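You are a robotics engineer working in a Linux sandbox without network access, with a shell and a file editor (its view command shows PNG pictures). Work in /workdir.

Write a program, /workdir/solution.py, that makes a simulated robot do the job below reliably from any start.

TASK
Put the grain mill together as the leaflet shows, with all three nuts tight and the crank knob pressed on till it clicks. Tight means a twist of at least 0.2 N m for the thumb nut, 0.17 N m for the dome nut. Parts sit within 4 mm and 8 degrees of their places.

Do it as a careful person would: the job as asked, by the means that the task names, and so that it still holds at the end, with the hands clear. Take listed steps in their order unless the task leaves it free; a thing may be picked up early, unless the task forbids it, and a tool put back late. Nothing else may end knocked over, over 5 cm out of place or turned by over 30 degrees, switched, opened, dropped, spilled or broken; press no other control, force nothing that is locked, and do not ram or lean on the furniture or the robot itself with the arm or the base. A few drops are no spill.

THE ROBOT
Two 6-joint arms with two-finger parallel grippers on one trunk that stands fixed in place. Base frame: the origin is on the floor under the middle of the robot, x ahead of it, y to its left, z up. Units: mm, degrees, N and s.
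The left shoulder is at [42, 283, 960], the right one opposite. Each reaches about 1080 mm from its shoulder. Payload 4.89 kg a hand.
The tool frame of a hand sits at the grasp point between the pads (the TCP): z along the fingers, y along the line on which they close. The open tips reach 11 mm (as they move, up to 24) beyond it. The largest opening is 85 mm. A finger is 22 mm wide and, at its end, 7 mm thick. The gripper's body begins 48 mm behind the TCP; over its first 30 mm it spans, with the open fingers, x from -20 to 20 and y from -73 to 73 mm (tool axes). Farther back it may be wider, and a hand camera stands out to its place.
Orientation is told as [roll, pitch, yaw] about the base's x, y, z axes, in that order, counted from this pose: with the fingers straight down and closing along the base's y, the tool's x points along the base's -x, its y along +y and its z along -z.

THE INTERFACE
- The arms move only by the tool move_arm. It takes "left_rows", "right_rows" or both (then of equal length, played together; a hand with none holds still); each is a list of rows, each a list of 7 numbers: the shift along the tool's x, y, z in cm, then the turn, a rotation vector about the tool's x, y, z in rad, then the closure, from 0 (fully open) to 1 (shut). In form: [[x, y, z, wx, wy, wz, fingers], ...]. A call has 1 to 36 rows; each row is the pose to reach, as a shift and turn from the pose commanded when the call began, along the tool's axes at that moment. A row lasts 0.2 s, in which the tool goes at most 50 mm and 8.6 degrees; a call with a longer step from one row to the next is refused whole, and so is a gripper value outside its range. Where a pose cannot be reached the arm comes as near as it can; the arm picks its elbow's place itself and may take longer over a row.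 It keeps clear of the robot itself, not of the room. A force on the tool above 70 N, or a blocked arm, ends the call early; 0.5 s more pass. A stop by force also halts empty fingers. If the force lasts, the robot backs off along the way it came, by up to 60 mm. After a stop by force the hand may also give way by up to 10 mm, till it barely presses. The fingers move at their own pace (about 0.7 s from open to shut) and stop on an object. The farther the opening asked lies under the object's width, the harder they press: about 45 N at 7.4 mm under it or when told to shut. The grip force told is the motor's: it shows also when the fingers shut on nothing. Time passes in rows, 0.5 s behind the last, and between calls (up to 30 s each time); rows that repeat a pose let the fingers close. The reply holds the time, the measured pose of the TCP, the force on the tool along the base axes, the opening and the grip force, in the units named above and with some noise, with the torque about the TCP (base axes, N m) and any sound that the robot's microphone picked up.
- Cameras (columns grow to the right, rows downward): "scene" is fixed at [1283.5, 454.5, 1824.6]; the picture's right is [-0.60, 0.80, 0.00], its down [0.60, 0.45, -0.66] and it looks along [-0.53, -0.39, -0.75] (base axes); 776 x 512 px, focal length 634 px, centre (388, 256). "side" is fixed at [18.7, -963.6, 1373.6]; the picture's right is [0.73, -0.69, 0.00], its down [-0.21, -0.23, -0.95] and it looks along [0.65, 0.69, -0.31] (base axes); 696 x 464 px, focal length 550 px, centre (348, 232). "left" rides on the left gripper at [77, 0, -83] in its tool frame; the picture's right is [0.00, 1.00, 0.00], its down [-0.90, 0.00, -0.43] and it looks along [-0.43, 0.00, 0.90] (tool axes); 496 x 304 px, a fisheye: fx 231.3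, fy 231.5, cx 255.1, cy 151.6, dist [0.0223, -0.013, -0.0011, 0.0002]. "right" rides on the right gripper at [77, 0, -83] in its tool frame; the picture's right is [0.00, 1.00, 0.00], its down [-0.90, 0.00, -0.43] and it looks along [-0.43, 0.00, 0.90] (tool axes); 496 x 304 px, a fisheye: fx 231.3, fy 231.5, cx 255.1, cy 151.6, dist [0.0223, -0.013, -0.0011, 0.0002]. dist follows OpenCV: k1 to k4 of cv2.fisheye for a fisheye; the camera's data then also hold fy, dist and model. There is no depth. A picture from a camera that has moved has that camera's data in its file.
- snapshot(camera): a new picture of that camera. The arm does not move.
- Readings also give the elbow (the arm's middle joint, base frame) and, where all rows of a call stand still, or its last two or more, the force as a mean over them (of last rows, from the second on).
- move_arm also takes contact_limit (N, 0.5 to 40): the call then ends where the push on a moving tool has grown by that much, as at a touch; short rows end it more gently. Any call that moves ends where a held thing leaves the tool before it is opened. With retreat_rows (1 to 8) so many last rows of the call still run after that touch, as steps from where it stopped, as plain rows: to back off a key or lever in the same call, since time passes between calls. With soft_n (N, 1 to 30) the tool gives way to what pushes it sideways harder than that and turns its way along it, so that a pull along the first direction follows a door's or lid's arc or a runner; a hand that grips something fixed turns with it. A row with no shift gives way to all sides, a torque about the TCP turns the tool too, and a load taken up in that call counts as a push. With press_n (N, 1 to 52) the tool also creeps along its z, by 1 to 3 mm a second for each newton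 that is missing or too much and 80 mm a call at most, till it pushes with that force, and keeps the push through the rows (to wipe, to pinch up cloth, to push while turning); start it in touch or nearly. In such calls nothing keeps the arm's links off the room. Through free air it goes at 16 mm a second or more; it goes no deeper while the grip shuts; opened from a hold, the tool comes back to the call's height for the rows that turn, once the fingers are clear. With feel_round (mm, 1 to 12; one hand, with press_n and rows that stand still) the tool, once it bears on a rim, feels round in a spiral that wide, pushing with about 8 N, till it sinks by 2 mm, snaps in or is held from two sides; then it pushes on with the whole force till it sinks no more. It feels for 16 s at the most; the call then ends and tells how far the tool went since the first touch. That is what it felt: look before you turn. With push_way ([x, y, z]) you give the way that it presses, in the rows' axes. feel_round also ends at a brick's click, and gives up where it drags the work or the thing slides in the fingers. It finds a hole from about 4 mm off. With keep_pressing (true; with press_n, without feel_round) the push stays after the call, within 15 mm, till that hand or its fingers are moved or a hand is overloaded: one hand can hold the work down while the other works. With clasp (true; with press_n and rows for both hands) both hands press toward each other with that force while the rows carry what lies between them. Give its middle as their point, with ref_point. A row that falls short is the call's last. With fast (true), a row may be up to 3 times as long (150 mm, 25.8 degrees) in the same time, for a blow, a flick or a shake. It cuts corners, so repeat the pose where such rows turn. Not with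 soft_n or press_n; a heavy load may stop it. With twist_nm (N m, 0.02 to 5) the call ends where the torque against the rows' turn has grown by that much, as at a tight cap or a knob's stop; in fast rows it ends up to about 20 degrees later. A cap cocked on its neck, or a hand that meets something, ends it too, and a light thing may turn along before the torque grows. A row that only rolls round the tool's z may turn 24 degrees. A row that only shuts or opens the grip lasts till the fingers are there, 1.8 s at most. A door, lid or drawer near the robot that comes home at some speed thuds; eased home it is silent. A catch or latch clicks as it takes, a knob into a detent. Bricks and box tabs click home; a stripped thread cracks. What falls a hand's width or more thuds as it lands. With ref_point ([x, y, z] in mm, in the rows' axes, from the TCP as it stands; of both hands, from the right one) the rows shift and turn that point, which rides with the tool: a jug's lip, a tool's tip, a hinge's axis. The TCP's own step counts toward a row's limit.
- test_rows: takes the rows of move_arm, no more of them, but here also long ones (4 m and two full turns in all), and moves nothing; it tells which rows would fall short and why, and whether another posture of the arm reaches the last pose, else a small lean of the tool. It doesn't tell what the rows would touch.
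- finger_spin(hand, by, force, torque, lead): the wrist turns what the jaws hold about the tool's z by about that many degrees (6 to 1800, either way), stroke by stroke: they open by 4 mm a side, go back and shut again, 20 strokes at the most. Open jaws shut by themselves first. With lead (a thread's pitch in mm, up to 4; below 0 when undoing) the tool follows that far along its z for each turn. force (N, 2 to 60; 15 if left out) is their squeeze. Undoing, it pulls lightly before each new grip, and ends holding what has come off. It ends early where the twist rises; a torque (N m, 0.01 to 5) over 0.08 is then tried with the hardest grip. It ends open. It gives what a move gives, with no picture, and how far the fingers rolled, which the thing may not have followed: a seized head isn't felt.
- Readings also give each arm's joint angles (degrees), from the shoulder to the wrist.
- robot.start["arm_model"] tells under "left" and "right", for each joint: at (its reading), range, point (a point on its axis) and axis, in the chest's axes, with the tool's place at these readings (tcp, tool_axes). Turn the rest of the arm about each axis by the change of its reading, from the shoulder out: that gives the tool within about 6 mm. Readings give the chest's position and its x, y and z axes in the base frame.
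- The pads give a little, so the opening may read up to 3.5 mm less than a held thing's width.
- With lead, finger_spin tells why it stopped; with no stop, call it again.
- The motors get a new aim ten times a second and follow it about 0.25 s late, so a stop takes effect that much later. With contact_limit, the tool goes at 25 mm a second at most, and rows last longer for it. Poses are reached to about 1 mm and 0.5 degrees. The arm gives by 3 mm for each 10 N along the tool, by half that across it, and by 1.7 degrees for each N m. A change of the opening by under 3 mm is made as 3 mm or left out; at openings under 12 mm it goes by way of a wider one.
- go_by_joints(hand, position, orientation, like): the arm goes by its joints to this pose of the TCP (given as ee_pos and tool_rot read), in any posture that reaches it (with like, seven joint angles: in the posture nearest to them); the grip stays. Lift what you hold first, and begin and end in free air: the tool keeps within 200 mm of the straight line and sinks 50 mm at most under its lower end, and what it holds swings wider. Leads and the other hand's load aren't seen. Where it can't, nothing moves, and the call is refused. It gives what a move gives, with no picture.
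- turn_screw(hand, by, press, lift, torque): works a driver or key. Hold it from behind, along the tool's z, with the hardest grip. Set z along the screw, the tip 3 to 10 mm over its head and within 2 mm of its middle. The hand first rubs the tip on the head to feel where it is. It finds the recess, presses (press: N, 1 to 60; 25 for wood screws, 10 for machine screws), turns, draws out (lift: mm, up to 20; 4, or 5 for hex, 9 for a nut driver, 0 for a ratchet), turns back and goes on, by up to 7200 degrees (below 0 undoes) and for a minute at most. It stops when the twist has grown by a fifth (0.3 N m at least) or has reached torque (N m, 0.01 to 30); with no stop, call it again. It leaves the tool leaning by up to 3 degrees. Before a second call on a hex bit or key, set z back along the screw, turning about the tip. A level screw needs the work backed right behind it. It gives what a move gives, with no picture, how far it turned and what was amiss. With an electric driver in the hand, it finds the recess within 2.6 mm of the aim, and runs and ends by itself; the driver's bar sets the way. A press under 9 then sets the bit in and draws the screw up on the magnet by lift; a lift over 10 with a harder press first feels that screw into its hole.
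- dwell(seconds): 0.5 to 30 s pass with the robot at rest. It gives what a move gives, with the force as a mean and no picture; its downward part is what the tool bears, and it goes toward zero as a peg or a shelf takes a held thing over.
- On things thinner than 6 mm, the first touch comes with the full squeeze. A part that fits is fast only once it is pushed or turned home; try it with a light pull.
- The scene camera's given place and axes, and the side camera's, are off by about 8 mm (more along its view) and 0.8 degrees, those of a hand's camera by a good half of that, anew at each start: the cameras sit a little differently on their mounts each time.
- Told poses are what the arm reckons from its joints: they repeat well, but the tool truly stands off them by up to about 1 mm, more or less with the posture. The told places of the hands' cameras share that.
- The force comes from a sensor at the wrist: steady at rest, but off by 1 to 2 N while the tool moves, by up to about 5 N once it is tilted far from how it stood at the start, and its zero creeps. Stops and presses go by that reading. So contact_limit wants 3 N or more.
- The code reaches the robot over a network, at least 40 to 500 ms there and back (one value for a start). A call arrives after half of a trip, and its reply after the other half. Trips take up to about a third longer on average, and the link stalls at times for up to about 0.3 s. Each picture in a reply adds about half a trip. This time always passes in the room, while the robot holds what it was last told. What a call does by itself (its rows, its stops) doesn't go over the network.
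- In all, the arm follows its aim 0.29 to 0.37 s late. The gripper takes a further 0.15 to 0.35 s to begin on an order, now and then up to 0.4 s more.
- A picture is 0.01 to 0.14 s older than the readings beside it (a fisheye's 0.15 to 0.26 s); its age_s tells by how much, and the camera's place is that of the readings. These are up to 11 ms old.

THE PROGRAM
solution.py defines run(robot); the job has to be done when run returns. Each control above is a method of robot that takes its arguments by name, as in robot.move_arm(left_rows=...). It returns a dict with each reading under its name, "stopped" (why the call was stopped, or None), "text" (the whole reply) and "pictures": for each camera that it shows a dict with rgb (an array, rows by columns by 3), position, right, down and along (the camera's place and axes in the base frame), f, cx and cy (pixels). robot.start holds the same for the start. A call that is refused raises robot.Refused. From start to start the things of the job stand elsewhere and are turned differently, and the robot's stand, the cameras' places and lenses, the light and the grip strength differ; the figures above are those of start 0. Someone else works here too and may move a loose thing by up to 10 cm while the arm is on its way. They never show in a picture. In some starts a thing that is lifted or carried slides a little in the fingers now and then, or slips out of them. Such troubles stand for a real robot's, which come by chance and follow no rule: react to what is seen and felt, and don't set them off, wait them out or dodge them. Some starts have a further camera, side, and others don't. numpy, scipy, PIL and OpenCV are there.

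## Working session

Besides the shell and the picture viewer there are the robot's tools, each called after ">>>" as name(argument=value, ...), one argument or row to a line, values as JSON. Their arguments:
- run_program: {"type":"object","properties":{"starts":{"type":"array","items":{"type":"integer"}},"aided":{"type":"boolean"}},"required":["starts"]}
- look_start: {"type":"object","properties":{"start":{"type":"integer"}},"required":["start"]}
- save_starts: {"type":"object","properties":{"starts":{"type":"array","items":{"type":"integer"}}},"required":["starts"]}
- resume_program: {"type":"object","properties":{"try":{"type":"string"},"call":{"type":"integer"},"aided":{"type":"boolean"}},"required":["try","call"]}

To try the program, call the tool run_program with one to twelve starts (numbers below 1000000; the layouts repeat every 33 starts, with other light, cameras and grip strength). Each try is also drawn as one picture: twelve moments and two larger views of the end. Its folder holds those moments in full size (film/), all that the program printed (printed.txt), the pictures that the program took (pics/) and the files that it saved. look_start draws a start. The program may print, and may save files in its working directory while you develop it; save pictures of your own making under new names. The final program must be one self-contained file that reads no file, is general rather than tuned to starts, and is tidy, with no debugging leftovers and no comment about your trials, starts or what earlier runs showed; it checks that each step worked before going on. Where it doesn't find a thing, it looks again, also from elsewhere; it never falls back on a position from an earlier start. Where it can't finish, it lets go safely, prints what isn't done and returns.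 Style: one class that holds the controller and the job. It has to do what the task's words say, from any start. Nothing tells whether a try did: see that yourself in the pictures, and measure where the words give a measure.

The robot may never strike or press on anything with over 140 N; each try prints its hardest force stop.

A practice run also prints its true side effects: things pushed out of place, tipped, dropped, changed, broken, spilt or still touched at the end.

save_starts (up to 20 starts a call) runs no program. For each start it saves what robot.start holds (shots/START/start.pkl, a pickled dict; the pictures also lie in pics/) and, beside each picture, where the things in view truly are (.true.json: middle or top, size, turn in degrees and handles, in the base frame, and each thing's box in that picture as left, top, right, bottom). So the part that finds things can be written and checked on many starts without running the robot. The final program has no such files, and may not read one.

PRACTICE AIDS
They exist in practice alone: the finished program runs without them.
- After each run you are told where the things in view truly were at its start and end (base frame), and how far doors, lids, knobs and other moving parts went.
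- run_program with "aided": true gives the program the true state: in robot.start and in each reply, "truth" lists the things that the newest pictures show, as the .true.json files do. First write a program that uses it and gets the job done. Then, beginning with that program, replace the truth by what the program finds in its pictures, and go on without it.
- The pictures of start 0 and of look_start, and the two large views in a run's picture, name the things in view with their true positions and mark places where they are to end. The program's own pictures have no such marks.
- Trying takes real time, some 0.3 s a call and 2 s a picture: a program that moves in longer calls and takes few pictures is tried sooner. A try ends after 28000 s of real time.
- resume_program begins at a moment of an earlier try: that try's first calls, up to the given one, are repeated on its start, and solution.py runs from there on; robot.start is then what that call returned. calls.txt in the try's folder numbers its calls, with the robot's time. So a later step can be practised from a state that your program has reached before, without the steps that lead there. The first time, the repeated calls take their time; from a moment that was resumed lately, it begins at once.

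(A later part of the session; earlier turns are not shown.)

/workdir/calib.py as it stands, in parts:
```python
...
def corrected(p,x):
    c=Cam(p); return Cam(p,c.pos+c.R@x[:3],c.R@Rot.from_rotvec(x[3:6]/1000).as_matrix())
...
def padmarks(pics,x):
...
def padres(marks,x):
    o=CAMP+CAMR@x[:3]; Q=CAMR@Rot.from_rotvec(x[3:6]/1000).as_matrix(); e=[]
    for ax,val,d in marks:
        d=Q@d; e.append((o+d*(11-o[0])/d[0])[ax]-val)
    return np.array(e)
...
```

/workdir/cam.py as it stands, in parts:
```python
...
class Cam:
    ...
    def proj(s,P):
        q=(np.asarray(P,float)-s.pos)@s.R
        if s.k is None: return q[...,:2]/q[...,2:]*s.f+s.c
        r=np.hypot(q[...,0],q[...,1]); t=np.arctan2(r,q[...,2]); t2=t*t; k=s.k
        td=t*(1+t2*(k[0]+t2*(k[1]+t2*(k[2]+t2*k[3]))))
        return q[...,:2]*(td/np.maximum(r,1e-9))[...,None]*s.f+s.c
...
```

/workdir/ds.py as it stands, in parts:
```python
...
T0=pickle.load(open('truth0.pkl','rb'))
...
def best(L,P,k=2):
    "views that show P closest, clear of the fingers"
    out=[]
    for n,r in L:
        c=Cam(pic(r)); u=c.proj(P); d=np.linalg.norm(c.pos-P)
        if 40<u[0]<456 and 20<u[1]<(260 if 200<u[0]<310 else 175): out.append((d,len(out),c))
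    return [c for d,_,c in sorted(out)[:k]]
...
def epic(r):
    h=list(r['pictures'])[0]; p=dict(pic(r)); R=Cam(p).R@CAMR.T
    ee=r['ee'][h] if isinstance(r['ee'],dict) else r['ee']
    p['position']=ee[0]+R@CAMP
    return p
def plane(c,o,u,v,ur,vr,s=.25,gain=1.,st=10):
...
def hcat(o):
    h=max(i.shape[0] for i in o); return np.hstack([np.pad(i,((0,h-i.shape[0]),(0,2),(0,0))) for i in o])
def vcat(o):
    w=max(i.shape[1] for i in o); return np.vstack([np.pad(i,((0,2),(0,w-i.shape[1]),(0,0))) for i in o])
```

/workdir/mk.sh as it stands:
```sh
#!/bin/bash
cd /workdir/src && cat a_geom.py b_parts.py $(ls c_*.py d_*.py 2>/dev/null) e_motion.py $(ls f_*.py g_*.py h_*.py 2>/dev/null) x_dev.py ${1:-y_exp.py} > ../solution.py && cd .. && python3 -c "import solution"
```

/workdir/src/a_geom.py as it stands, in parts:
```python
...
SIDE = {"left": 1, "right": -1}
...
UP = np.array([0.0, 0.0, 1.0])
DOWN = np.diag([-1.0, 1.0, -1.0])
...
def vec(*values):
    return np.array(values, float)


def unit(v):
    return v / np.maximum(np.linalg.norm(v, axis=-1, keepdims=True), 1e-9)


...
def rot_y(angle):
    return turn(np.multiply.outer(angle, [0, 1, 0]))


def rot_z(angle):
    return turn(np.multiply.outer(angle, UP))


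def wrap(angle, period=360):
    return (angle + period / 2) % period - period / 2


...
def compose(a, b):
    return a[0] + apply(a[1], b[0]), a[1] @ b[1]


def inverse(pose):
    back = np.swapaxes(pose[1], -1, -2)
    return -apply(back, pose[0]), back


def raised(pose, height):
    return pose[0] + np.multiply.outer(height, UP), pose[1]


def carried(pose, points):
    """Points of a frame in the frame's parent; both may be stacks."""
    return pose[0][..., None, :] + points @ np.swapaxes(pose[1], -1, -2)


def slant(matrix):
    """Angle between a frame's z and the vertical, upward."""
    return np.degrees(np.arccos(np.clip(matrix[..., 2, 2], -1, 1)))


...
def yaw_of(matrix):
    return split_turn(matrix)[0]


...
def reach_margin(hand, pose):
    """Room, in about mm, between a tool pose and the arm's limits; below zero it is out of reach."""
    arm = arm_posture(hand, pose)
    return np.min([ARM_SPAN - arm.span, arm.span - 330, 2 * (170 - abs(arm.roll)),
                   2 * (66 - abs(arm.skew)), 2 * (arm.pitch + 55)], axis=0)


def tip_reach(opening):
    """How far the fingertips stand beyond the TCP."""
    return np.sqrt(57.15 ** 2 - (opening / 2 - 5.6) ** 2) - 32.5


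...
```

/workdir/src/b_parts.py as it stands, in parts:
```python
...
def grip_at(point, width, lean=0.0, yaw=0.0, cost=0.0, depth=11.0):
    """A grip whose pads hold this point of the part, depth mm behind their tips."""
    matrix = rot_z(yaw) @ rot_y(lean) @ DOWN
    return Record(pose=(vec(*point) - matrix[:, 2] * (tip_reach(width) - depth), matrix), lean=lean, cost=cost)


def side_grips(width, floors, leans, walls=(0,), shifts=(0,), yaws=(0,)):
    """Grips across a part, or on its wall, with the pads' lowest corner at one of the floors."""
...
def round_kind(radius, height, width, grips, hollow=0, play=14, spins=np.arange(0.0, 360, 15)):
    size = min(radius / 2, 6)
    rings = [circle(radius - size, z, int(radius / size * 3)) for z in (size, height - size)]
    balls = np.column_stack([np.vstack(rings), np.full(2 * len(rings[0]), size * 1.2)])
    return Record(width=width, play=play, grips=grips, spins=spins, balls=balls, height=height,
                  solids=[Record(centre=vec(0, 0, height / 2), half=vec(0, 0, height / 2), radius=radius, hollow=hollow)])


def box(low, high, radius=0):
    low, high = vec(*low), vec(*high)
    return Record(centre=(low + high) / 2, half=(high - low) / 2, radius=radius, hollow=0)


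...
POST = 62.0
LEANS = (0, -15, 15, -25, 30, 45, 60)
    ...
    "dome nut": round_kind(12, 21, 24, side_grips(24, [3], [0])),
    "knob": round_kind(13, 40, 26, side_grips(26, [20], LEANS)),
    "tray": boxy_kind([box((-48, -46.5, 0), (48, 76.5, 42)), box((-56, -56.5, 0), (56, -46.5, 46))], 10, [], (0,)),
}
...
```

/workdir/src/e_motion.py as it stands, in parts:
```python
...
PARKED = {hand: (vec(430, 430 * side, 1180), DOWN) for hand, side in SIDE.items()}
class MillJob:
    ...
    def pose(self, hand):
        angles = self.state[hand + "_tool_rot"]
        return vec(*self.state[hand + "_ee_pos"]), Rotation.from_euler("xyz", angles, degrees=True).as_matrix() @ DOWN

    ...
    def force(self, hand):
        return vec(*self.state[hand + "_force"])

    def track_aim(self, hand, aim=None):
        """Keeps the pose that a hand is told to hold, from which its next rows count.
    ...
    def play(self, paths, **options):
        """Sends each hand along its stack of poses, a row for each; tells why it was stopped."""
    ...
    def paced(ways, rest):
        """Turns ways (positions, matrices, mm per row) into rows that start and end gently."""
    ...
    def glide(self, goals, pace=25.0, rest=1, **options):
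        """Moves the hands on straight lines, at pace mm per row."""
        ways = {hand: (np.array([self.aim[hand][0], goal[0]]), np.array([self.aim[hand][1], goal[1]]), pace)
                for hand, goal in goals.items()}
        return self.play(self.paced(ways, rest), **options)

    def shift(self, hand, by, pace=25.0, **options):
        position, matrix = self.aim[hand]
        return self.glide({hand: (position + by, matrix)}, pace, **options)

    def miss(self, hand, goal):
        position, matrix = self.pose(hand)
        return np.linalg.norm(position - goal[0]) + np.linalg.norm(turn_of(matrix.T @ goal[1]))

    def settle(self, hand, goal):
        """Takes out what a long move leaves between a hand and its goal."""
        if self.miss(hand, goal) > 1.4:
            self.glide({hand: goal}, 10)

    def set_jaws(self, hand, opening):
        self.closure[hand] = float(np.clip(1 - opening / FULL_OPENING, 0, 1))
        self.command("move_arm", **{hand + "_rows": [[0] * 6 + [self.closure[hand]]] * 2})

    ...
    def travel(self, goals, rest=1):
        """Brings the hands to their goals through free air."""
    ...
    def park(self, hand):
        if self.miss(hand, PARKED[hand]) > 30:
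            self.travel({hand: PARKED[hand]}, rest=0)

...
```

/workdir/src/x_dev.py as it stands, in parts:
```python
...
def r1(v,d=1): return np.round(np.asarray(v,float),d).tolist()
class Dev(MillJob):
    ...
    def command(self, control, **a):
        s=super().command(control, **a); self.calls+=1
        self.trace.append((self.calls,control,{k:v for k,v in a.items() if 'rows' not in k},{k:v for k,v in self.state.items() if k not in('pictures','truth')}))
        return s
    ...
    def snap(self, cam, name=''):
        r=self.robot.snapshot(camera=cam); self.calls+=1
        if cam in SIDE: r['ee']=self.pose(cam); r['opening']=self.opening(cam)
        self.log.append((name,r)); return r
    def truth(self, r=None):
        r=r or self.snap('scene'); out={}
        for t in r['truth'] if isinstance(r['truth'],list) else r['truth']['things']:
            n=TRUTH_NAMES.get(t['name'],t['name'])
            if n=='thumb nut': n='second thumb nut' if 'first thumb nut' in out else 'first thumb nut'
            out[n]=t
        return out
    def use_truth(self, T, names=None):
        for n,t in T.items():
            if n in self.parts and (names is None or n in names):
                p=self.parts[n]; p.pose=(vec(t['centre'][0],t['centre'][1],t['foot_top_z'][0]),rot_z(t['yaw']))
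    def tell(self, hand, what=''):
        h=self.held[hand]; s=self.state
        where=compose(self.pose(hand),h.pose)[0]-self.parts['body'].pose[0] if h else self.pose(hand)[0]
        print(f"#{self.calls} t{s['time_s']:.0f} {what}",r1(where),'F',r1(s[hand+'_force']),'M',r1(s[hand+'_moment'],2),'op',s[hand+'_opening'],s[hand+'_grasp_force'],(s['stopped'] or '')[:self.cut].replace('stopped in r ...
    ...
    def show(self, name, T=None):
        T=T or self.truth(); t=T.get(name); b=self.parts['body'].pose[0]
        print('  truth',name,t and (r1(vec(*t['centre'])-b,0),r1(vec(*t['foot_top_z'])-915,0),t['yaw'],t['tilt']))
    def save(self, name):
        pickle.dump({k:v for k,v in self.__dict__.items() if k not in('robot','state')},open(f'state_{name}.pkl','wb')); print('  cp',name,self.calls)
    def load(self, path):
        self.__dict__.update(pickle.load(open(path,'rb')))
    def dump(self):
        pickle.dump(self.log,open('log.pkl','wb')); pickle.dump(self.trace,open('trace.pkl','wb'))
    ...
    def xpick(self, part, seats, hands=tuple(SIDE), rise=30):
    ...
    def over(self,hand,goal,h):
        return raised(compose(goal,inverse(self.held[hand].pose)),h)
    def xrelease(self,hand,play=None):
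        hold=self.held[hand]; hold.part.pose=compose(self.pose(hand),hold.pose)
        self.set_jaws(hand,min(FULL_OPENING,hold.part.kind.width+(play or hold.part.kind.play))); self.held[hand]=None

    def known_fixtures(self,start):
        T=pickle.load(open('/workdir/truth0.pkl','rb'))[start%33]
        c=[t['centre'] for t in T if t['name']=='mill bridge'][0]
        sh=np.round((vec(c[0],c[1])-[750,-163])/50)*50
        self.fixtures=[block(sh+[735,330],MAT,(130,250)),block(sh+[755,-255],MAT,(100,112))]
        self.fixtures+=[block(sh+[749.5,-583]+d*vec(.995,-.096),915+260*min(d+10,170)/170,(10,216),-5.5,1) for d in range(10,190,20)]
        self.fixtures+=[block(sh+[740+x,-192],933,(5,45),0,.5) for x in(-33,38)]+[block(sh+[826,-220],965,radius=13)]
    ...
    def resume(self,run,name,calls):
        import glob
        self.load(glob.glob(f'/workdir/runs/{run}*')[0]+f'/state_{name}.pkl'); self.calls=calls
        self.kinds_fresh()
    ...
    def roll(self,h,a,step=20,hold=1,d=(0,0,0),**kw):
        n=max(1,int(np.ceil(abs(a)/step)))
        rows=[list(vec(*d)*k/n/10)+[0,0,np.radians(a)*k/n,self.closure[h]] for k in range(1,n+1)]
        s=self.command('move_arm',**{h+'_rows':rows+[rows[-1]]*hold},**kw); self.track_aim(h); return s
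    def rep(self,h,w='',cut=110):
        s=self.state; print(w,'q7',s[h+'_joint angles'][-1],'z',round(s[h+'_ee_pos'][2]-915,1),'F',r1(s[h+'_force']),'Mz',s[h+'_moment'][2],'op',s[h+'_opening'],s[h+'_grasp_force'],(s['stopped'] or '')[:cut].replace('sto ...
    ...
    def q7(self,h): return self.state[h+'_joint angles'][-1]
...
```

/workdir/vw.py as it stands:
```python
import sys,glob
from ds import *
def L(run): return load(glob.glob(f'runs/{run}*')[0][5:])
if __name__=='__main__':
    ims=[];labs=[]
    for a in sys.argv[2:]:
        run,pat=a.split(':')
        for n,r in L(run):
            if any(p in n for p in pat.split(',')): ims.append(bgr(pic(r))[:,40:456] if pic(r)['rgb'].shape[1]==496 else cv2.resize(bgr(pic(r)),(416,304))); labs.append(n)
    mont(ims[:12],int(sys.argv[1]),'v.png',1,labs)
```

>>> resume_program(
  try="018_start9",
  call=305,
  aided=true,
)

```text
start 9: the program ran to its end; ended at 931 s after 28 calls; force stops 0; side effects: none; picture: runs/019_start9/film.png
truly, at the start (base frame, mm): mill body middle [669.0, -82.0, 1013.0], turned -93.0 degrees; bed stone middle [638.0, 456.0, 933.0], turned 108.0 degrees; mill spring middle [775.0, -390.0, 933.0], turned -90.0 degrees; runner stone middle [618.0, 235.0, 934.0], turned 23.0 degrees; mill spindle middle [772.0, 197.0, 1011.0], turned -92.0 degrees; feed cone middle [775.0, -340.0, 934.0], turned -90.0 degrees; stone casing middle [775.0, 281.0, 948.0], turned -85.0 degrees; grain hopper middle [768.0, 420.0, 951.0], turned -68.0 degrees; mill bridge middle [700.0, -213.0, 938.0], turned 0.0 degrees; bronze bushing middle [790.0, -279.0, 932.0], turned 25.0 degrees; nylon collar middle [675.0, -390.0, 933.0], turned -90.0 degrees; mill crank middle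 [690.0, -270.0, 948.0], turned 0.0 degrees; flour tray middle [676.0, 96.0, 946.0], turned 178.0 degrees; thumb nut middle [664.0, -318.0, 930.0], turned 47.0 degrees; thumb nut middle [625.0, -392.0, 930.0], turned -90.0 degrees; dome nut middle [725.0, -390.0, 933.0], turned -90.0 degrees
truly, at the end (base frame, mm): mill body middle [667.0, -83.0, 1013.0], turned -95.0 degrees; runner stone middle [667.0, -83.0, 1021.0], turned -154.0 degrees; mill spindle middle [667.0, -83.0, 1061.0], turned 114.0 degrees; feed cone middle [667.0, -82.0, 1043.0], turned -122.0 degrees; stone casing middle [667.0, -82.0, 1015.0], turned -123.0 degrees; grain hopper middle [668.0, -82.0, 1061.0], turned -110.0 degrees; mill bridge middle [668.0, -83.0, 1095.0], turned 84.0 degrees; bronze bushing middle [668.0, -82.0, 1100.0], turned 39.0 degrees; nylon collar middle [668.0, -82.0, 1120.0], turned -64.0 degrees; mill crank middle [647.0, -42.0, 1145.0], turned 118.0 degrees; flour tray middle [676.0, 96.0, 946.0], turned 178.0 degrees; thumb nut middle [661.0, -144.0, 1107.0], turned -59.0 degrees; thumb nut middle [673.0, -21.0, 1108.0], turned 119.0 degrees; dome nut middle [668.0, -82.0, 1149.0], turned 2.0 degrees; crank knob middle [725.0, -335.0, 946.0], turned -90.0 degrees; stone board middle [714.0, 253.0, 934.0], turned -92.0 degrees
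[ 666.9  -82.5 1163.6]
0 0.0 243.6 True
  press q7 -120.1 z 267.3 F [-0.5, -0.9, 43.9] Mz 0.04 op 0.0 10.7  
  roll q7 -80.3 z 267.3 F [0.4, -2.2, 46.3] Mz 0.23 op 0.0 10.6  
   L [2.7 2.7 0.7]
   nuts [(-59.0, 185.0), (119.0, 185.0), (45.0, 223.0)] [('body', -95.0, [667.0, -83.0]), ('crank', 117.0, [646.0, -42.0])]
13 12.8 242.6 True
17 17.2 240.8 True
  press q7 -80.0 z 263.9 F [-0.5, 0.4, 46.0] Mz -0.02 op 18.0 20.8  
  roll q7 -42.2 z 267.4 F [-0.4, 0.3, 9.2] Mz -0.06 op 10.3 7.6 STOP 10 (r 
   L [ 0.5  1.8 -0.2]
   nuts [(-59.0, 185.0), (119.0, 185.0), (9.0, 223.0)] [('body', -95.0, [667.0, -83.0]), ('crank', 118.0, [647.0, -42.0])]
21 20.9 240.2 True
  press q7 -42.3 z 259.5 F [-2.0, -2.3, 46.2] Mz 0.0 op 22.9 20.9  
  roll q7 -35.9 z 260.0 F [-1.2, -0.8, 4.9] Mz -0.03 op 22.4 19.4 STOP 3 (ri 
   L [ 0.3  1.1 -1.1]
   nuts [(-59.0, 185.0), (119.0, 185.0), (3.0, 223.0)] [('body', -95.0, [667.0, -83.0]), ('crank', 119.0, [647.0, -42.0])]
```

```bash
cd /workdir
python3 - <<'EOF'
import pickle,glob
from vw import *
seen={}
for run in('012','013','016','018','019'):
    for n,r in L(run):
        T=r['truth'] if isinstance(r['truth'],list) else r['truth']['things']
        for t in T:
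            if t['name'] in('crank knob','crank board','stone board','sponge') or t['name'] not in {t['name'] for t in T0[9]}: seen[t['name']]=t
for t in seen.values(): print(t)
s=pickle.load(open('shots/9/start.pkl','rb'))
C=pickle.load(open('cams0.pkl','rb'))
o=[]
for k in('oknob','flour tray pre','flour tray own','flour tray'):
    c=C[k]; c=c[0] if isinstance(c,list) else c; o.append(c.rgb[:,60:440,::-1])
cv2.imwrite('v.png',hcat(o))
EOF
```

```text
{'name': 'crank knob', 'centre': [725.0, -335.0, 946.0], 'size': [30.0, 30.0, 47.0], 'yaw': -90.0, 'tilt': 0, 'foot_top_z': [923.0, 970.0]}
{'name': 'crank board', 'centre': [700.0, -305.0, 925.0], 'size': [230.0, 200.0, 20.0], 'yaw': -90.0, 'tilt': 0, 'foot_top_z': [915.0, 935.0]}
{'name': 'sponge', 'centre': [880.0, -120.0, 931.0], 'corners': [[929.0, -98.0, 918.0], [841.0, -83.0, 918.0], [831.0, -142.0, 932.0], [919.0, -157.0, 944.0]], 'top_z': 947.0}
{'name': 'measuring jug', 'centre': [940.0, 27.0, 985.0], 'size': [146.0, 98.0, 140.0], 'yaw': -90.0, 'tilt': 0, 'foot_top_z': [915.0, 1055.0], 'handles': [[940.0, -38.0, 992.0]]}
{'name': 'stone board', 'centre': [714.0, 253.0, 934.0], 'size': [460.0, 200.0, 38.0], 'yaw': -92.0, 'tilt': 0, 'foot_top_z': [915.0, 953.0]}
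```

View /workdir/v.png

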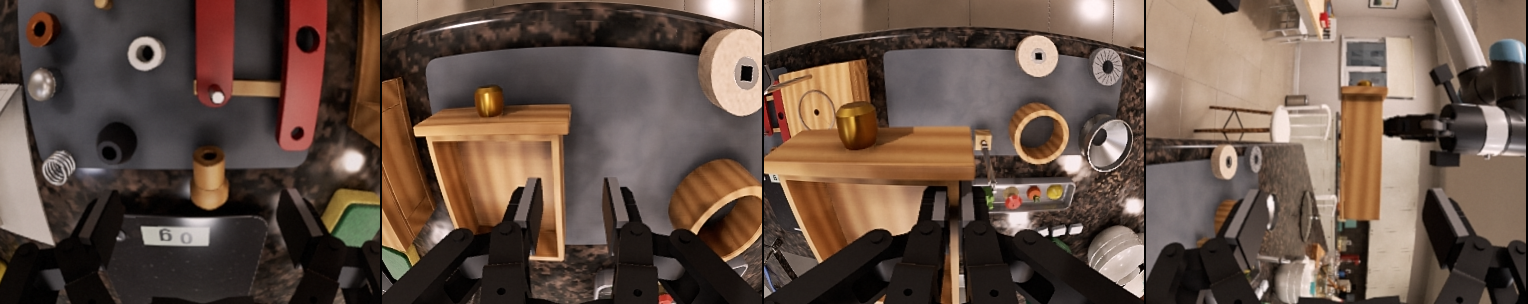

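```bash
cd /workdir && python3 - <<'EOF'
s=open('src/b_parts.py').read()
s=s.replace('''round_kind(13, 40, 26, side_grips(26, [20], LEANS))''','''round_kind(15, 47, 30, side_grips(30, [22], LEANS))''')
s=s.replace('''box((-56, -56.5, 0), (56, -46.5, 46))], 10, [], (0,))''','''box((-56, -56.5, 0), (56, -46.5, 46))], 5,
                      [grip_at((x, -3, 22), 5, 0, yaw) for x in (-45.6, 45.6) for yaw in (90, -90)], (0,), play=20)''')
open('src/b_parts.py','w').write(s)
EOF
cat > src/y_exp.py <<'EOF'
def run(robot):
    j=Dev(robot); j.resume('018','end',333); h='right'; l='left'
    try:
        j.track_aim(h); j.track_aim(l); j.closure[l]=1
        j.shift(l,rot_z(102)@vec(70,0,30)); j.park(l)
        j.parts['body'].pose=(vec(667.3,-82.6,915),rot_z(-95))
        j.set_jaws(h,36); j.roll(h,-150-j.q7(h)); j.glide({h:(vec(667.5,-82,915+251),j.aim[h][1])},8); j.set_jaws(h,0)
        j.roll(h,213,15); j.rep(h,'turned'); j.set_jaws(h,36); j.shift(h,30*UP); T=j.truth(j.snap(h)); print(T['crank'])
        j.parts['crank'].pose=(vec(*T['crank']['centre'][:2],915+215),rot_z(T['crank']['yaw']))
        j.fixtures.pop(); part=j.parts['knob']; part.pose=(vec(725,-335,923),np.eye(3))
        pin=compose(j.parts['crank'].pose,(vec(45,0,8),np.eye(3)))
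        hand,plan=j.xpick(part,[pin],rise=30); goal=plan.goal
        j.travel({hand:j.over(hand,goal,28)}); j.settle(hand,j.over(hand,goal,28)); j.snap(h,'knob over'); j.save('knob')
        j.glide({hand:j.over(hand,goal,-2)},1.2,contact_limit=4); j.tell(hand,'touch')
        j.xrelease(h); j.shift(h,35*UP); j.set_jaws(h,0); j.shift(h,-25*UP,1.5,contact_limit=4); j.rep(h,'top',10)
        for N in(8,14,22,32):
            j.roll(h,0,hold=8,press_n=N); j.rep(h,f'press{N}')
            if 'click' in j.state['text']: break
        j.shift(h,40*UP); j.set_jaws(h,85); T=j.truth(j.snap(h,'knob done')); print(T.get('crank knob'),T['crank']['tilt'],T['body']['centre']); j.save('knobdone')
        part=j.parts['tray']; goal=compose(j.parts['body'].pose,(vec(0,-75-76.5,11.5),np.eye(3))); inward=goal[1][:,1]
        hand,plan=j.xpick(part,[goal],rise=30); h=hand
        j.shift(h,25*UP); print(j.truth(j.snap(h,'tray up'))['tray'])
        j.travel({h:j.over(h,(goal[0]-8*inward,goal[1]),0)}); j.settle(h,j.over(h,(goal[0]-8*inward,goal[1]),0)); print(j.truth(j.snap(h,'tray before'))['tray'],goal[0]); j.save('tray')
        j.shift(h,62*inward,3,contact_limit=5); j.tell(h,'in')
    finally: j.dump()
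EOF
./mk.sh; tail -1 runs/019*/calls.txt
```

```text
333 931.5 s move_arm
```

>>> resume_program(
  try="019_start9",
  call=333,
  aided=true,
)

```text
start 9: the program ran to its end; ended at 1016 s after 37 calls; force stops 0; side effects: mill drawer is still touched; picture: runs/020_start9/film.png
truly, at the start (base frame, mm): mill body middle [669.0, -82.0, 1013.0], turned -93.0 degrees; bed stone middle [638.0, 456.0, 933.0], turned 108.0 degrees; mill spring middle [775.0, -390.0, 933.0], turned -90.0 degrees; runner stone middle [618.0, 235.0, 934.0], turned 23.0 degrees; mill spindle middle [772.0, 197.0, 1011.0], turned -92.0 degrees; feed cone middle [775.0, -340.0, 934.0], turned -90.0 degrees; stone casing middle [775.0, 281.0, 948.0], turned -85.0 degrees; grain hopper middle [768.0, 420.0, 951.0], turned -68.0 degrees; mill bridge middle [700.0, -213.0, 938.0], turned 0.0 degrees; bronze bushing middle [790.0, -279.0, 932.0], turned 25.0 degrees; nylon collar middle [675.0, -390.0, 933.0], turned -90.0 degrees; mill crank middle [690.0, -270.0, 948.0], turned 0.0 degrees; flour tray middle [676.0, 96.0, 946.0], turned 178.0 degrees; thumb nut middle [664.0, -318.0, 930.0], turned 47.0 degrees; thumb nut middle [625.0, -392.0, 930.0], turned -90.0 degrees; dome nut middle [725.0, -390.0, 933.0], turned -90.0 degrees
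truly, at the end (base frame, mm): mill body middle [667.0, -83.0, 1013.0], turned -95.0 degrees; mill spindle middle [668.0, -84.0, 1062.0], turned -100.0 degrees; stone casing middle [668.0, -82.0, 1015.0], turned -122.0 degrees; grain hopper middle [668.0, -82.0, 1061.0], turned -110.0 degrees; mill bridge middle [668.0, -83.0, 1095.0], turned 85.0 degrees; bronze bushing middle [668.0, -84.0, 1100.0], turned 39.0 degrees; nylon collar middle [668.0, -84.0, 1120.0], turned -63.0 degrees; mill crank middle [664.0, -130.0, 1145.0], turned -96.0 degrees; flour tray middle [519.0, -71.0, 949.0], turned -95.0 degrees; thumb nut middle [661.0, -144.0, 1107.0], turned -59.0 degrees; thumb nut middle [673.0, -21.0, 1108.0], turned 119.0 degrees; dome nut middle [669.0, -85.0, 1149.0], turned 148.0 degrees; crank knob middle [660.0, -175.0, 1161.0], turned -80.0 degrees; crank board middle [700.0, -305.0, 925.0], turned -90.0 degrees; stone board middle [714.0, 253.0, 934.0], turned -92.0 degrees; sponge middle [880.0, -120.0, 931.0]
turned q7 63.1 z 251.1 F [-1.9, -1.8, 0.9] Mz -0.01 op 24.0 20.7  
{'name': 'mill crank', 'centre': [664.0, -127.0, 1145.0], 'size': [112.0, 22.0, 30.0], 'yaw': -95.0, 'tilt': 0, 'foot_top_z': [1130.0, 1161.0]}
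knob right lean 0 score -14.1 cpu 0.0
   op 29.7 20.4
  cp knob 349
#350 t972 touch [-6.8, -89.8, 224.9] F [-0.5, -1.2, 1.2] M [0.08, -0.04, -0.02] op 29.7 20.3 STOP 26 (right hand): th 
top q7 0.7 z 293.7 F [-0.9, -0.1, 0.3] Mz -0.04 op 0.0 14.6 stopped in 
press8 q7 0.8 z 293.0 F [-0.3, -1.0, 6.8] Mz -0.03 op 0.0 14.9  
press14 q7 0.8 z 292.2 F [0.5, -0.6, 12.3] Mz -0.03 op 0.0 15.0  
press22 q7 0.8 z 291.4 F [-0.3, -2.4, 22.2] Mz -0.01 op 0.0 15.0  heard: snap
press32 q7 0.8 z 291.0 F [-0.4, -2.9, 31.5] Mz 0.0 op 0.0 15.1  
{'name': 'crank knob', 'centre': [660.0, -175.0, 1161.0], 'size': [30.0, 30.0, 47.0], 'yaw': -80.0, 'tilt': 1, 'foot_top_z': [1137.0, 1185.0]} 1 [667.0, -83.0, 1013.0]
  cp knobdone 361
tray left lean 0 score -15.2 cpu 0.0
   op 5.3 19.2
{'name': 'flour tray', 'centre': [674.0, 96.0, 971.0], 'size': [112.0, 153.0, 46.0], 'yaw': 178.0, 'tilt': 0, 'foot_top_z': [947.0, 994.0]}
{'name': 'flour tray', 'centre': [507.0, -70.0, 949.0], 'size': [112.0, 153.0, 46.0], 'yaw': -95.0, 'tilt': 0, 'foot_top_z': [926.0, 973.0]} [516.37650324 -69.39590497 926.5       ]
  cp tray 369
#370 t1016 in [-147.1, 13.7, 11.0] F [0.0, 1.4, -1.4] M [-0.04, -0.03, 0.07] op 4.8 19.2 STOP 7 (left hand): the
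```

```bash
cd /workdir && python3 - <<'EOF'
from vw import *
import sys; sys.path.insert(0,'src')
from a_geom import rot_z
o=[]
for n,r in L('020'):
    if n in('knob over','tray before'): o.append(bgr(pic(r))[:,40:456])
C=pickle.load(open('cams0.pkl','rb'))
im=cv2.imread(sorted(glob.glob('runs/020*/film/*'))[-1]); print(im.shape)
o.append(cv2.resize(im,None,fx=304/im.shape[0],fy=304/im.shape[0]))
o2=[]
for run,st in(('007_start32',32),('007_start15',15),('006_start11',11)):
    b=[t for t in T0[st] if t['name']=='mill body'][0]; R=rot_z(b['yaw']); c0=np.array(b['centre'][:2]+[915])+R@[0,-75,0]
    cs=[Cam(epic(r)) for n,r in load(run) if 'ee' in r]
    cs=[c for c in cs if 30<c.proj(c0)[0]<466 and 10<c.proj(c0)[1]<200]
    c=max(cs,key=lambda c:(c.pos-c0)@-R[:,1]/np.linalg.norm(c.pos-c0)**2); print(np.round(R.T@(c.pos-c0)))
    o2.append(plane(c,c0,R[:,0],(0,0,1),(-82,82),(-5,82),.4,1.6))
cv2.imwrite('v.png',vcat([hcat(o),hcat(o2)]))
EOF
```

```text
(400, 640, 3)
[211. -14. 318.]
[ 89. -57. 318.]
[203. -87. 184.]
```

View /workdir/v.png

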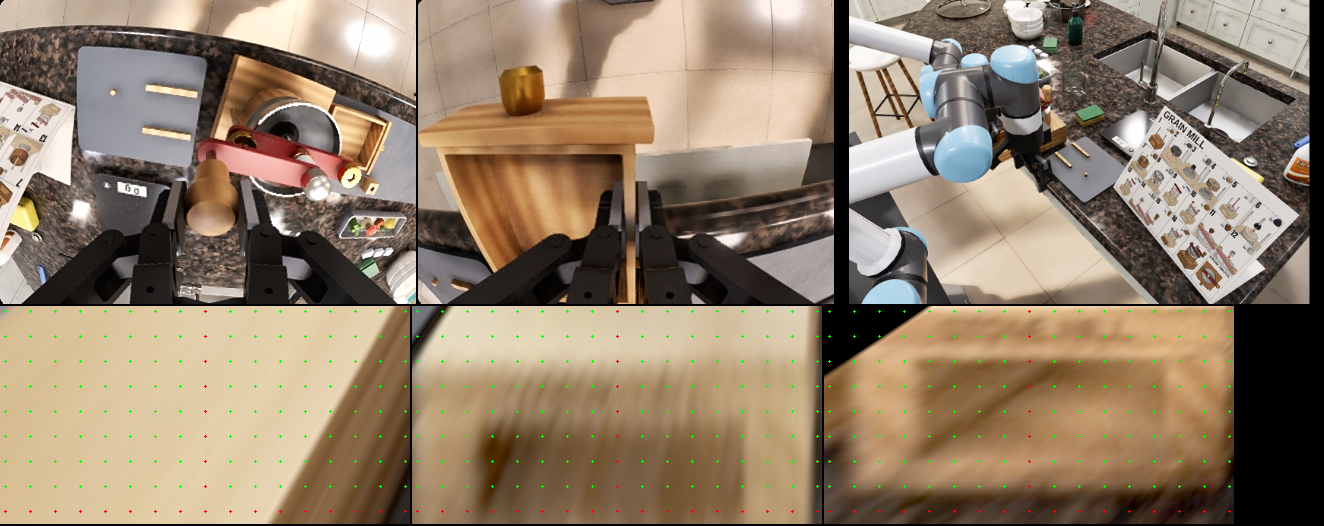

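```bash
cd /workdir && cat >> src/x_dev.py <<'EOF'
    def xlook(self,h,tgt,d,dist,name,up=(0,0,1)):
        CAMR=np.array([[0,1,0],[-.9029,0,-.4299],[-.4299,0,.9029]]).T
        d=unit(vec(*d)); best=None
        for sgn in(1,-1):
            r=unit(np.cross(d,up))*sgn; R=np.array([r,np.cross(d,r),d]).T@CAMR.T; u,_,vt=np.linalg.svd(R); R=u@vt
            g=(vec(*tgt)-d*dist-R@vec(77,0,-83),R); m=reach_margin(h,g)
            if m>5 and (best is None or slant(R@DOWN)<slant(best[1]@DOWN)): best=g
        self.travel({h:best},rest=3); return self.snap(h,name)
EOF
cat > src/y_exp.py <<'EOF'
def run(robot):
    j=Dev(robot); j.resume('020','tray',369); h='right'; l='left'
    try:
        B=j.parts['body'].pose; inward=B[1][:,1]; g=j.aim[l]; j.set_jaws(h,85)
        mouth=carried(B,vec(0,-75,32)[None])[0]
        j.xlook(h,mouth,B[1]@vec(-1,.25,-.45),230,'side')
        j.travel({l:(g[0]+vec(0,330,60),g[1])})
        j.xlook(h,mouth,B[1]@vec(0,1,-.3),190,'front')
        j.xlook(h,mouth,B[1]@vec(-.5,1,-.6),190,'front2')
        t=compose(j.pose(l),j.held[l].pose); print(t[0],yaw_of(t[1]))
        j.travel({h:(vec(430,-400,1100),DOWN)})
        j.travel({l:(g[0]+vec(-60,100,150),g[1])}); t=compose(j.pose(l),j.held[l].pose)
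        r=j.xlook(h,t[0]+[0,0,20],B[1]@vec(-1,0,-.15),250,'trayside'); print(t[0],j.truth(r)['tray'])
    finally: j.dump()
EOF
./mk.sh
```

```text
(no output)
```

>>> resume_program(
  try="020_start9",
  call=369,
  aided=true,
)

```text
start 9: the program ran to its end; ended at 1040 s after 12 calls; force stops 0; side effects: mill drawer is still touched; picture: runs/021_start9/film.png
truly, at the start (base frame, mm): mill body middle [669.0, -82.0, 1013.0], turned -93.0 degrees; bed stone middle [638.0, 456.0, 933.0], turned 108.0 degrees; mill spring middle [775.0, -390.0, 933.0], turned -90.0 degrees; runner stone middle [618.0, 235.0, 934.0], turned 23.0 degrees; mill spindle middle [772.0, 197.0, 1011.0], turned -92.0 degrees; feed cone middle [775.0, -340.0, 934.0], turned -90.0 degrees; stone casing middle [775.0, 281.0, 948.0], turned -85.0 degrees; grain hopper middle [768.0, 420.0, 951.0], turned -68.0 degrees; mill bridge middle [700.0, -213.0, 938.0], turned 0.0 degrees; bronze bushing middle [790.0, -279.0, 932.0], turned 25.0 degrees; nylon collar middle [675.0, -390.0, 933.0], turned -90.0 degrees; mill crank middle [690.0, -270.0, 948.0], turned 0.0 degrees; flour tray middle [676.0, 96.0, 946.0], turned 178.0 degrees; thumb nut middle [664.0, -318.0, 930.0], turned 47.0 degrees; thumb nut middle [625.0, -392.0, 930.0], turned -90.0 degrees; dome nut middle [725.0, -390.0, 933.0], turned -90.0 degrees
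truly, at the end (base frame, mm): mill body middle [667.0, -83.0, 1013.0], turned -95.0 degrees; mill spindle middle [668.0, -84.0, 1062.0], turned -100.0 degrees; stone casing middle [667.0, -82.0, 1015.0], turned -123.0 degrees; grain hopper middle [668.0, -82.0, 1061.0], turned -110.0 degrees; mill bridge middle [668.0, -83.0, 1095.0], turned 84.0 degrees; bronze bushing middle [668.0, -84.0, 1100.0], turned 39.0 degrees; nylon collar middle [668.0, -84.0, 1120.0], turned -63.0 degrees; mill crank middle [664.0, -130.0, 1145.0], turned -96.0 degrees; flour tray middle [447.0, 30.0, 1099.0], turned -95.0 degrees; thumb nut middle [661.0, -144.0, 1107.0], turned -59.0 degrees; thumb nut middle [673.0, -21.0, 1108.0], turned 119.0 degrees; dome nut middle [669.0, -85.0, 1149.0], turned 148.0 degrees; crank knob middle [660.0, -175.0, 1161.0], turned -80.0 degrees; stone board middle [714.0, 253.0, 934.0], turned -92.0 degrees; crank board middle [700.0, -305.0, 925.0], turned -90.0 degrees
[508.74155974 261.54891737 986.87474776] -95.1
[ 448.14155974   31.44891737 1076.77474776] {'name': 'flour tray', 'centre': [447.0, 30.0, 1099.0], 'size': [112.0, 153.0, 46.0], 'yaw': -95.0, 'tilt': 0, 'foot_top_z': [1076.0, 1123.0]}
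```

```bash
cd /workdir && python3 - <<'EOF'
from vw import *
import sys; sys.path.insert(0,'src')
from a_geom import rot_z
import calib
LL=L('021'); P=[epic(r) for n,r in LL]
x=np.zeros(7); m=calib.padmarks(P,x)
prior=np.diag([1/3,1/3,1/6]+[1/8]*3+[1])**2
for _ in range(3):
    f=lambda x:calib.padres(m,x)*5; e=f(x); J=np.array([(f(x+np.eye(7)[k]*.1)-e)*10 for k in range(7)]).T; x=x-np.linalg.solve(J.T@J+prior,J.T@e+prior@x)
print(x.round(1))
cs=[calib.corrected(p,x) for p in P]
R=rot_z(-95); c0=np.array([667.3,-82.6,915])+R@[0,-75,0]
o=[plane(cs[1],c0,R[:,0],(0,0,1),(-82,82),(-5,82),.3,1.6),plane(cs[2],c0,R[:,0],(0,0,1),(-82,82),(-5,82),.3,1.6)]
o2=[plane(cs[3],np.array([447,30.3,1076.3])+R@[48,0,0],R[:,1],(0,0,1),(-82,82),(-10,60),.3,1.6),plane(cs[0],np.array([507,-70,926.3])+R@[48,0,0],R[:,1],(0,0,1),(-62,102),(-15,60),.3,1.6)]
cv2.imwrite('v.png',vcat([hcat(o),hcat(o2)]))
EOF
```

```text
[  1.3  -1.   -3.3   0.3  -2.4 -20.4   0. ]
```

View /workdir/v.png

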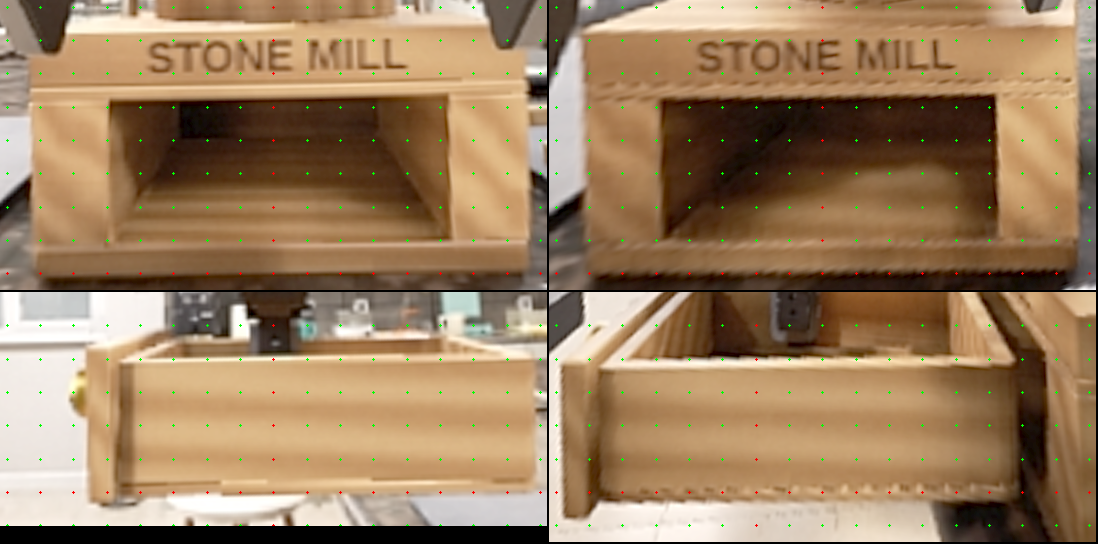

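```bash
cd /workdir && cat > src/y_exp.py <<'EOF'
def run(robot):
    j=Dev(robot); j.resume('020','tray',369); h='left'
    try:
        B=j.parts['body'].pose; inward=B[1][:,1]; g=j.aim[h]; ok=[]
        for dz,dx in((-4,0),(-3,0),(-2,0),(-1,0),(0,0),(1,0),(2,0),(-1.5,3),(-1.5,-3),(-1.5,4.5),(-1.5,-4.5)):
            p=(g[0]+dz*UP+dx*B[1][:,0],g[1]); j.glide({h:p},10); F=j.force(h)
            s=j.shift(h,24*inward,2.5,contact_limit=5); t=compose(inverse(B),compose(j.pose(h),j.held[h].pose))
            print(dz,dx,bool(s),r1(t[0]),r1(B[1].T@(j.force(h)-F)))
            if not s and not dx: ok.append(dz)
            j.glide({h:p},10)
        j.glide({h:raised(g,np.mean(ok))},10); j.shift(h,64*inward,4,contact_limit=6); j.tell(h,'in')
        j.xrelease(h); j.shift(h,50*UP); print(j.truth(j.snap(h,'tray let'))['tray'])
        j.set_jaws(h,0); R=B[1]@rot_z(-90)@rot_y(45)@DOWN
        tip=carried(B,vec(0,-200,33)[None])[0]; j.parts['tray'].pose=compose(B,(vec(0,-95,10),np.eye(3)))
        j.travel({h:(tip-R[:,2]*24.3,R)}); j.snap(h,'push')
        j.shift(h,85*inward,5,contact_limit=6); j.tell(h,'push'); print(j.truth(j.snap(h,'pushed'))['tray'])
        j.shift(h,20*inward,1.5,contact_limit=5); j.tell(h,'push')
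        j.shift(h,-30*inward); j.set_jaws(h,85);  print(j.truth(j.snap(h,'pushed'))['tray']); j.park(h)
    finally: j.dump()
EOF
./mk.sh
```

```text
(no output)
```

>>> resume_program(
  try="020_start9",
  call=369,
  aided=true,
)

```text
start 9: the program ran to its end; ended at 1105 s after 50 calls; force stops 0; side effects: mill drawer on the floor; picture: runs/022_start9/film.png
truly, at the start (base frame, mm): mill body middle [669.0, -82.0, 1013.0], turned -93.0 degrees; bed stone middle [638.0, 456.0, 933.0], turned 108.0 degrees; mill spring middle [775.0, -390.0, 933.0], turned -90.0 degrees; runner stone middle [618.0, 235.0, 934.0], turned 23.0 degrees; mill spindle middle [772.0, 197.0, 1011.0], turned -92.0 degrees; feed cone middle [775.0, -340.0, 934.0], turned -90.0 degrees; stone casing middle [775.0, 281.0, 948.0], turned -85.0 degrees; grain hopper middle [768.0, 420.0, 951.0], turned -68.0 degrees; mill bridge middle [700.0, -213.0, 938.0], turned 0.0 degrees; bronze bushing middle [790.0, -279.0, 932.0], turned 25.0 degrees; nylon collar middle [675.0, -390.0, 933.0], turned -90.0 degrees; mill crank middle [690.0, -270.0, 948.0], turned 0.0 degrees; flour tray middle [676.0, 96.0, 946.0], turned 178.0 degrees; thumb nut middle [664.0, -318.0, 930.0], turned 47.0 degrees; thumb nut middle [625.0, -392.0, 930.0], turned -90.0 degrees; dome nut middle [725.0, -390.0, 933.0], turned -90.0 degrees
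truly, at the end (base frame, mm): mill body middle [673.0, -84.0, 1013.0], turned -95.0 degrees; stone casing middle [673.0, -84.0, 1015.0], turned -123.0 degrees; grain hopper middle [673.0, -84.0, 1061.0], turned -110.0 degrees; mill bridge middle [673.0, -85.0, 1095.0], turned 84.0 degrees; bronze bushing middle [674.0, -86.0, 1100.0], turned 39.0 degrees; nylon collar middle [674.0, -86.0, 1120.0], turned -64.0 degrees; mill crank middle [670.0, -131.0, 1145.0], turned -96.0 degrees; flour tray middle [859.0, -76.0, 23.0], turned -118.0 degrees; thumb nut middle [667.0, -146.0, 1107.0], turned -59.0 degrees; thumb nut middle [679.0, -23.0, 1108.0], turned 119.0 degrees; dome nut middle [674.0, -87.0, 1149.0], turned 148.0 degrees; crank knob middle [665.0, -176.0, 1161.0], turned -80.0 degrees; crank board middle [700.0, -305.0, 925.0], turned -90.0 degrees; stone board middle [714.0, 253.0, 934.0], turned -92.0 degrees; leaflet middle [770.0, -650.0, 1048.0], turned -100.0 degrees
-4 0 True [-0.2, -150.7, 8.0] [-0.0, -1.1, -1.3]
-3 0 True [0.0, -150.6, 8.6] [0.2, -1.1, -0.1]
-2 0 True [-0.4, -150.3, 9.5] [0.6, -1.2, -0.5]
-1 0 True [-0.2, -149.8, 10.3] [-0.1, -1.9, 0.0]
0 0 True [-0.9, -147.6, 11.2] [0.1, 0.1, -1.0]
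1 0 False [-0.1, -135.4, 12.5] [-2.4, -1.4, -0.7]
2 0 True [0.0, -149.1, 13.4] [-0.6, -0.4, 0.5]
-1.5 3 True [3.4, -148.4, 9.6] [0.9, -0.2, 1.6]
-1.5 -3 False [-2.6, -135.3, 10.5] [2.1, -1.3, -0.1]
-1.5 4.5 True [4.0, -148.4, 10.2] [0.6, -0.3, 0.8]
-1.5 -4.5 True [-4.7, -148.5, 10.0] [0.1, 0.2, 0.7]
#404 t1072 in [-146.2, 13.2, 12.6] F [0.1, 0.7, -1.3] M [-0.04, -0.01, 0.01] op 4.8 19.3 STOP 6 (left hand): the  
{'name': 'flour tray', 'centre': [859.0, -76.0, 23.0], 'size': [112.0, 153.0, 46.0], 'yaw': -118.0, 'tilt': 0, 'foot_top_z': [0.0, 46.0]}
#412 t1090 push [534.9, -70.9, 965.0] F [0.6, -0.4, -0.7] M [0.0, 0.02, 0.06] op 0.0 17.0  
{'name': 'flour tray', 'centre': [859.0, -76.0, 23.0], 'size': [112.0, 153.0, 46.0], 'yaw': -118.0, 'tilt': 0, 'foot_top_z': [0.0, 46.0]}
#414 t1094 push [554.6, -73.2, 964.7] F [0.3, -0.2, -0.1] M [-0.02, 0.04, 0.04] op 0.0 17.2  
{'name': 'flour tray', 'centre': [859.0, -76.0, 23.0], 'size': [112.0, 153.0, 46.0], 'yaw': -118.0, 'tilt': 0, 'foot_top_z': [0.0, 46.0]}
```

```bash
cd /workdir
cat > src/y_exp.py <<'EOF'
def run(robot):
    j=Dev(robot)
    try:
        T=j.truth(robot.start); j.use_truth(T); st=0 if abs(T['body']['yaw'])<10 else 2; j.known_fixtures(st); j.fixtures.pop()
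        body=j.parts['body']; target=vec(705,-35,915) if st==0 else vec(620,65,915)
        for stage in range(2):
            c,R=body.pose; yaw=yaw_of(R); left=wrap(-90-yaw)
            if abs(left)<8: break
            sgn=np.sign(left); spin=left if abs(left)<105 else sgn*90
            mid=rot_z(yaw+spin/2); x=POST*np.sign(mid[1,0])
            end=target if spin==left else c
            t=np.linspace(0,1,12); way=(c+np.outer(t,end-c),rot_z(yaw+spin*t)); grips={}; paths={}
            for h,s in SIDE.items():
                G=rot_z(s*115+180)@rot_y(-40)@DOWN
                pts=carried(way,vec(s*x,0,172)[None])[:,0]-G[:,2]*(tip_reach(8)-12)
                paths[h]=(pts,np.array([G]*12)); print(h,reach_margin(h,raised(paths[h],30)).min().round())
                j.closure[h]=1-32/85.3
            j.travel({h:(p[0][0]-40*p[1][0][:,2]+15*UP,p[1][0]) for h,p in paths.items()})
            s=j.glide({h:(p[0][0],p[1][0]) for h,p in paths.items()},8,contact_limit=8); print(s,[round(j.miss(h,(p[0][0],p[1][0])),1) for h,p in paths.items()])
            for h in SIDE: j.closure[h]=1
            j.command('move_arm',left_rows=[[0]*6+[1]]*2,right_rows=[[0]*6+[1]]*2)
            for h in SIDE: j.rep(h,'grip')
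            s=j.glide({h:raised(j.aim[h],35) for h in SIDE},8)
            for h in SIDE: j.rep(h,'up')
            j.show('body')
            s=j.play(j.paced({h:(p[0]+35*UP,p[1],8) for h,p in paths.items()},1)); print(s); j.show('body')
            j.glide({h:raised((p[0][-1],p[1][0]),-6) for h,p in paths.items()},2.5,contact_limit=3)
            for h in SIDE: j.rep(h,'down',30); j.closure[h]=1-32/85.3
            j.command('move_arm',**{h+'_rows':[[0]*6+[j.closure[h]]]*2 for h in SIDE})
            j.glide({h:(j.aim[h][0]-40*j.aim[h][1][:,2]+15*UP,j.aim[h][1]) for h in SIDE})
            j.use_truth(j.truth(),['body']); print(body.pose[0],yaw_of(body.pose[1]))
        j.travel(PARKED)
    finally: j.dump()
EOF
./mk.sh
```

```text
(no output)
```

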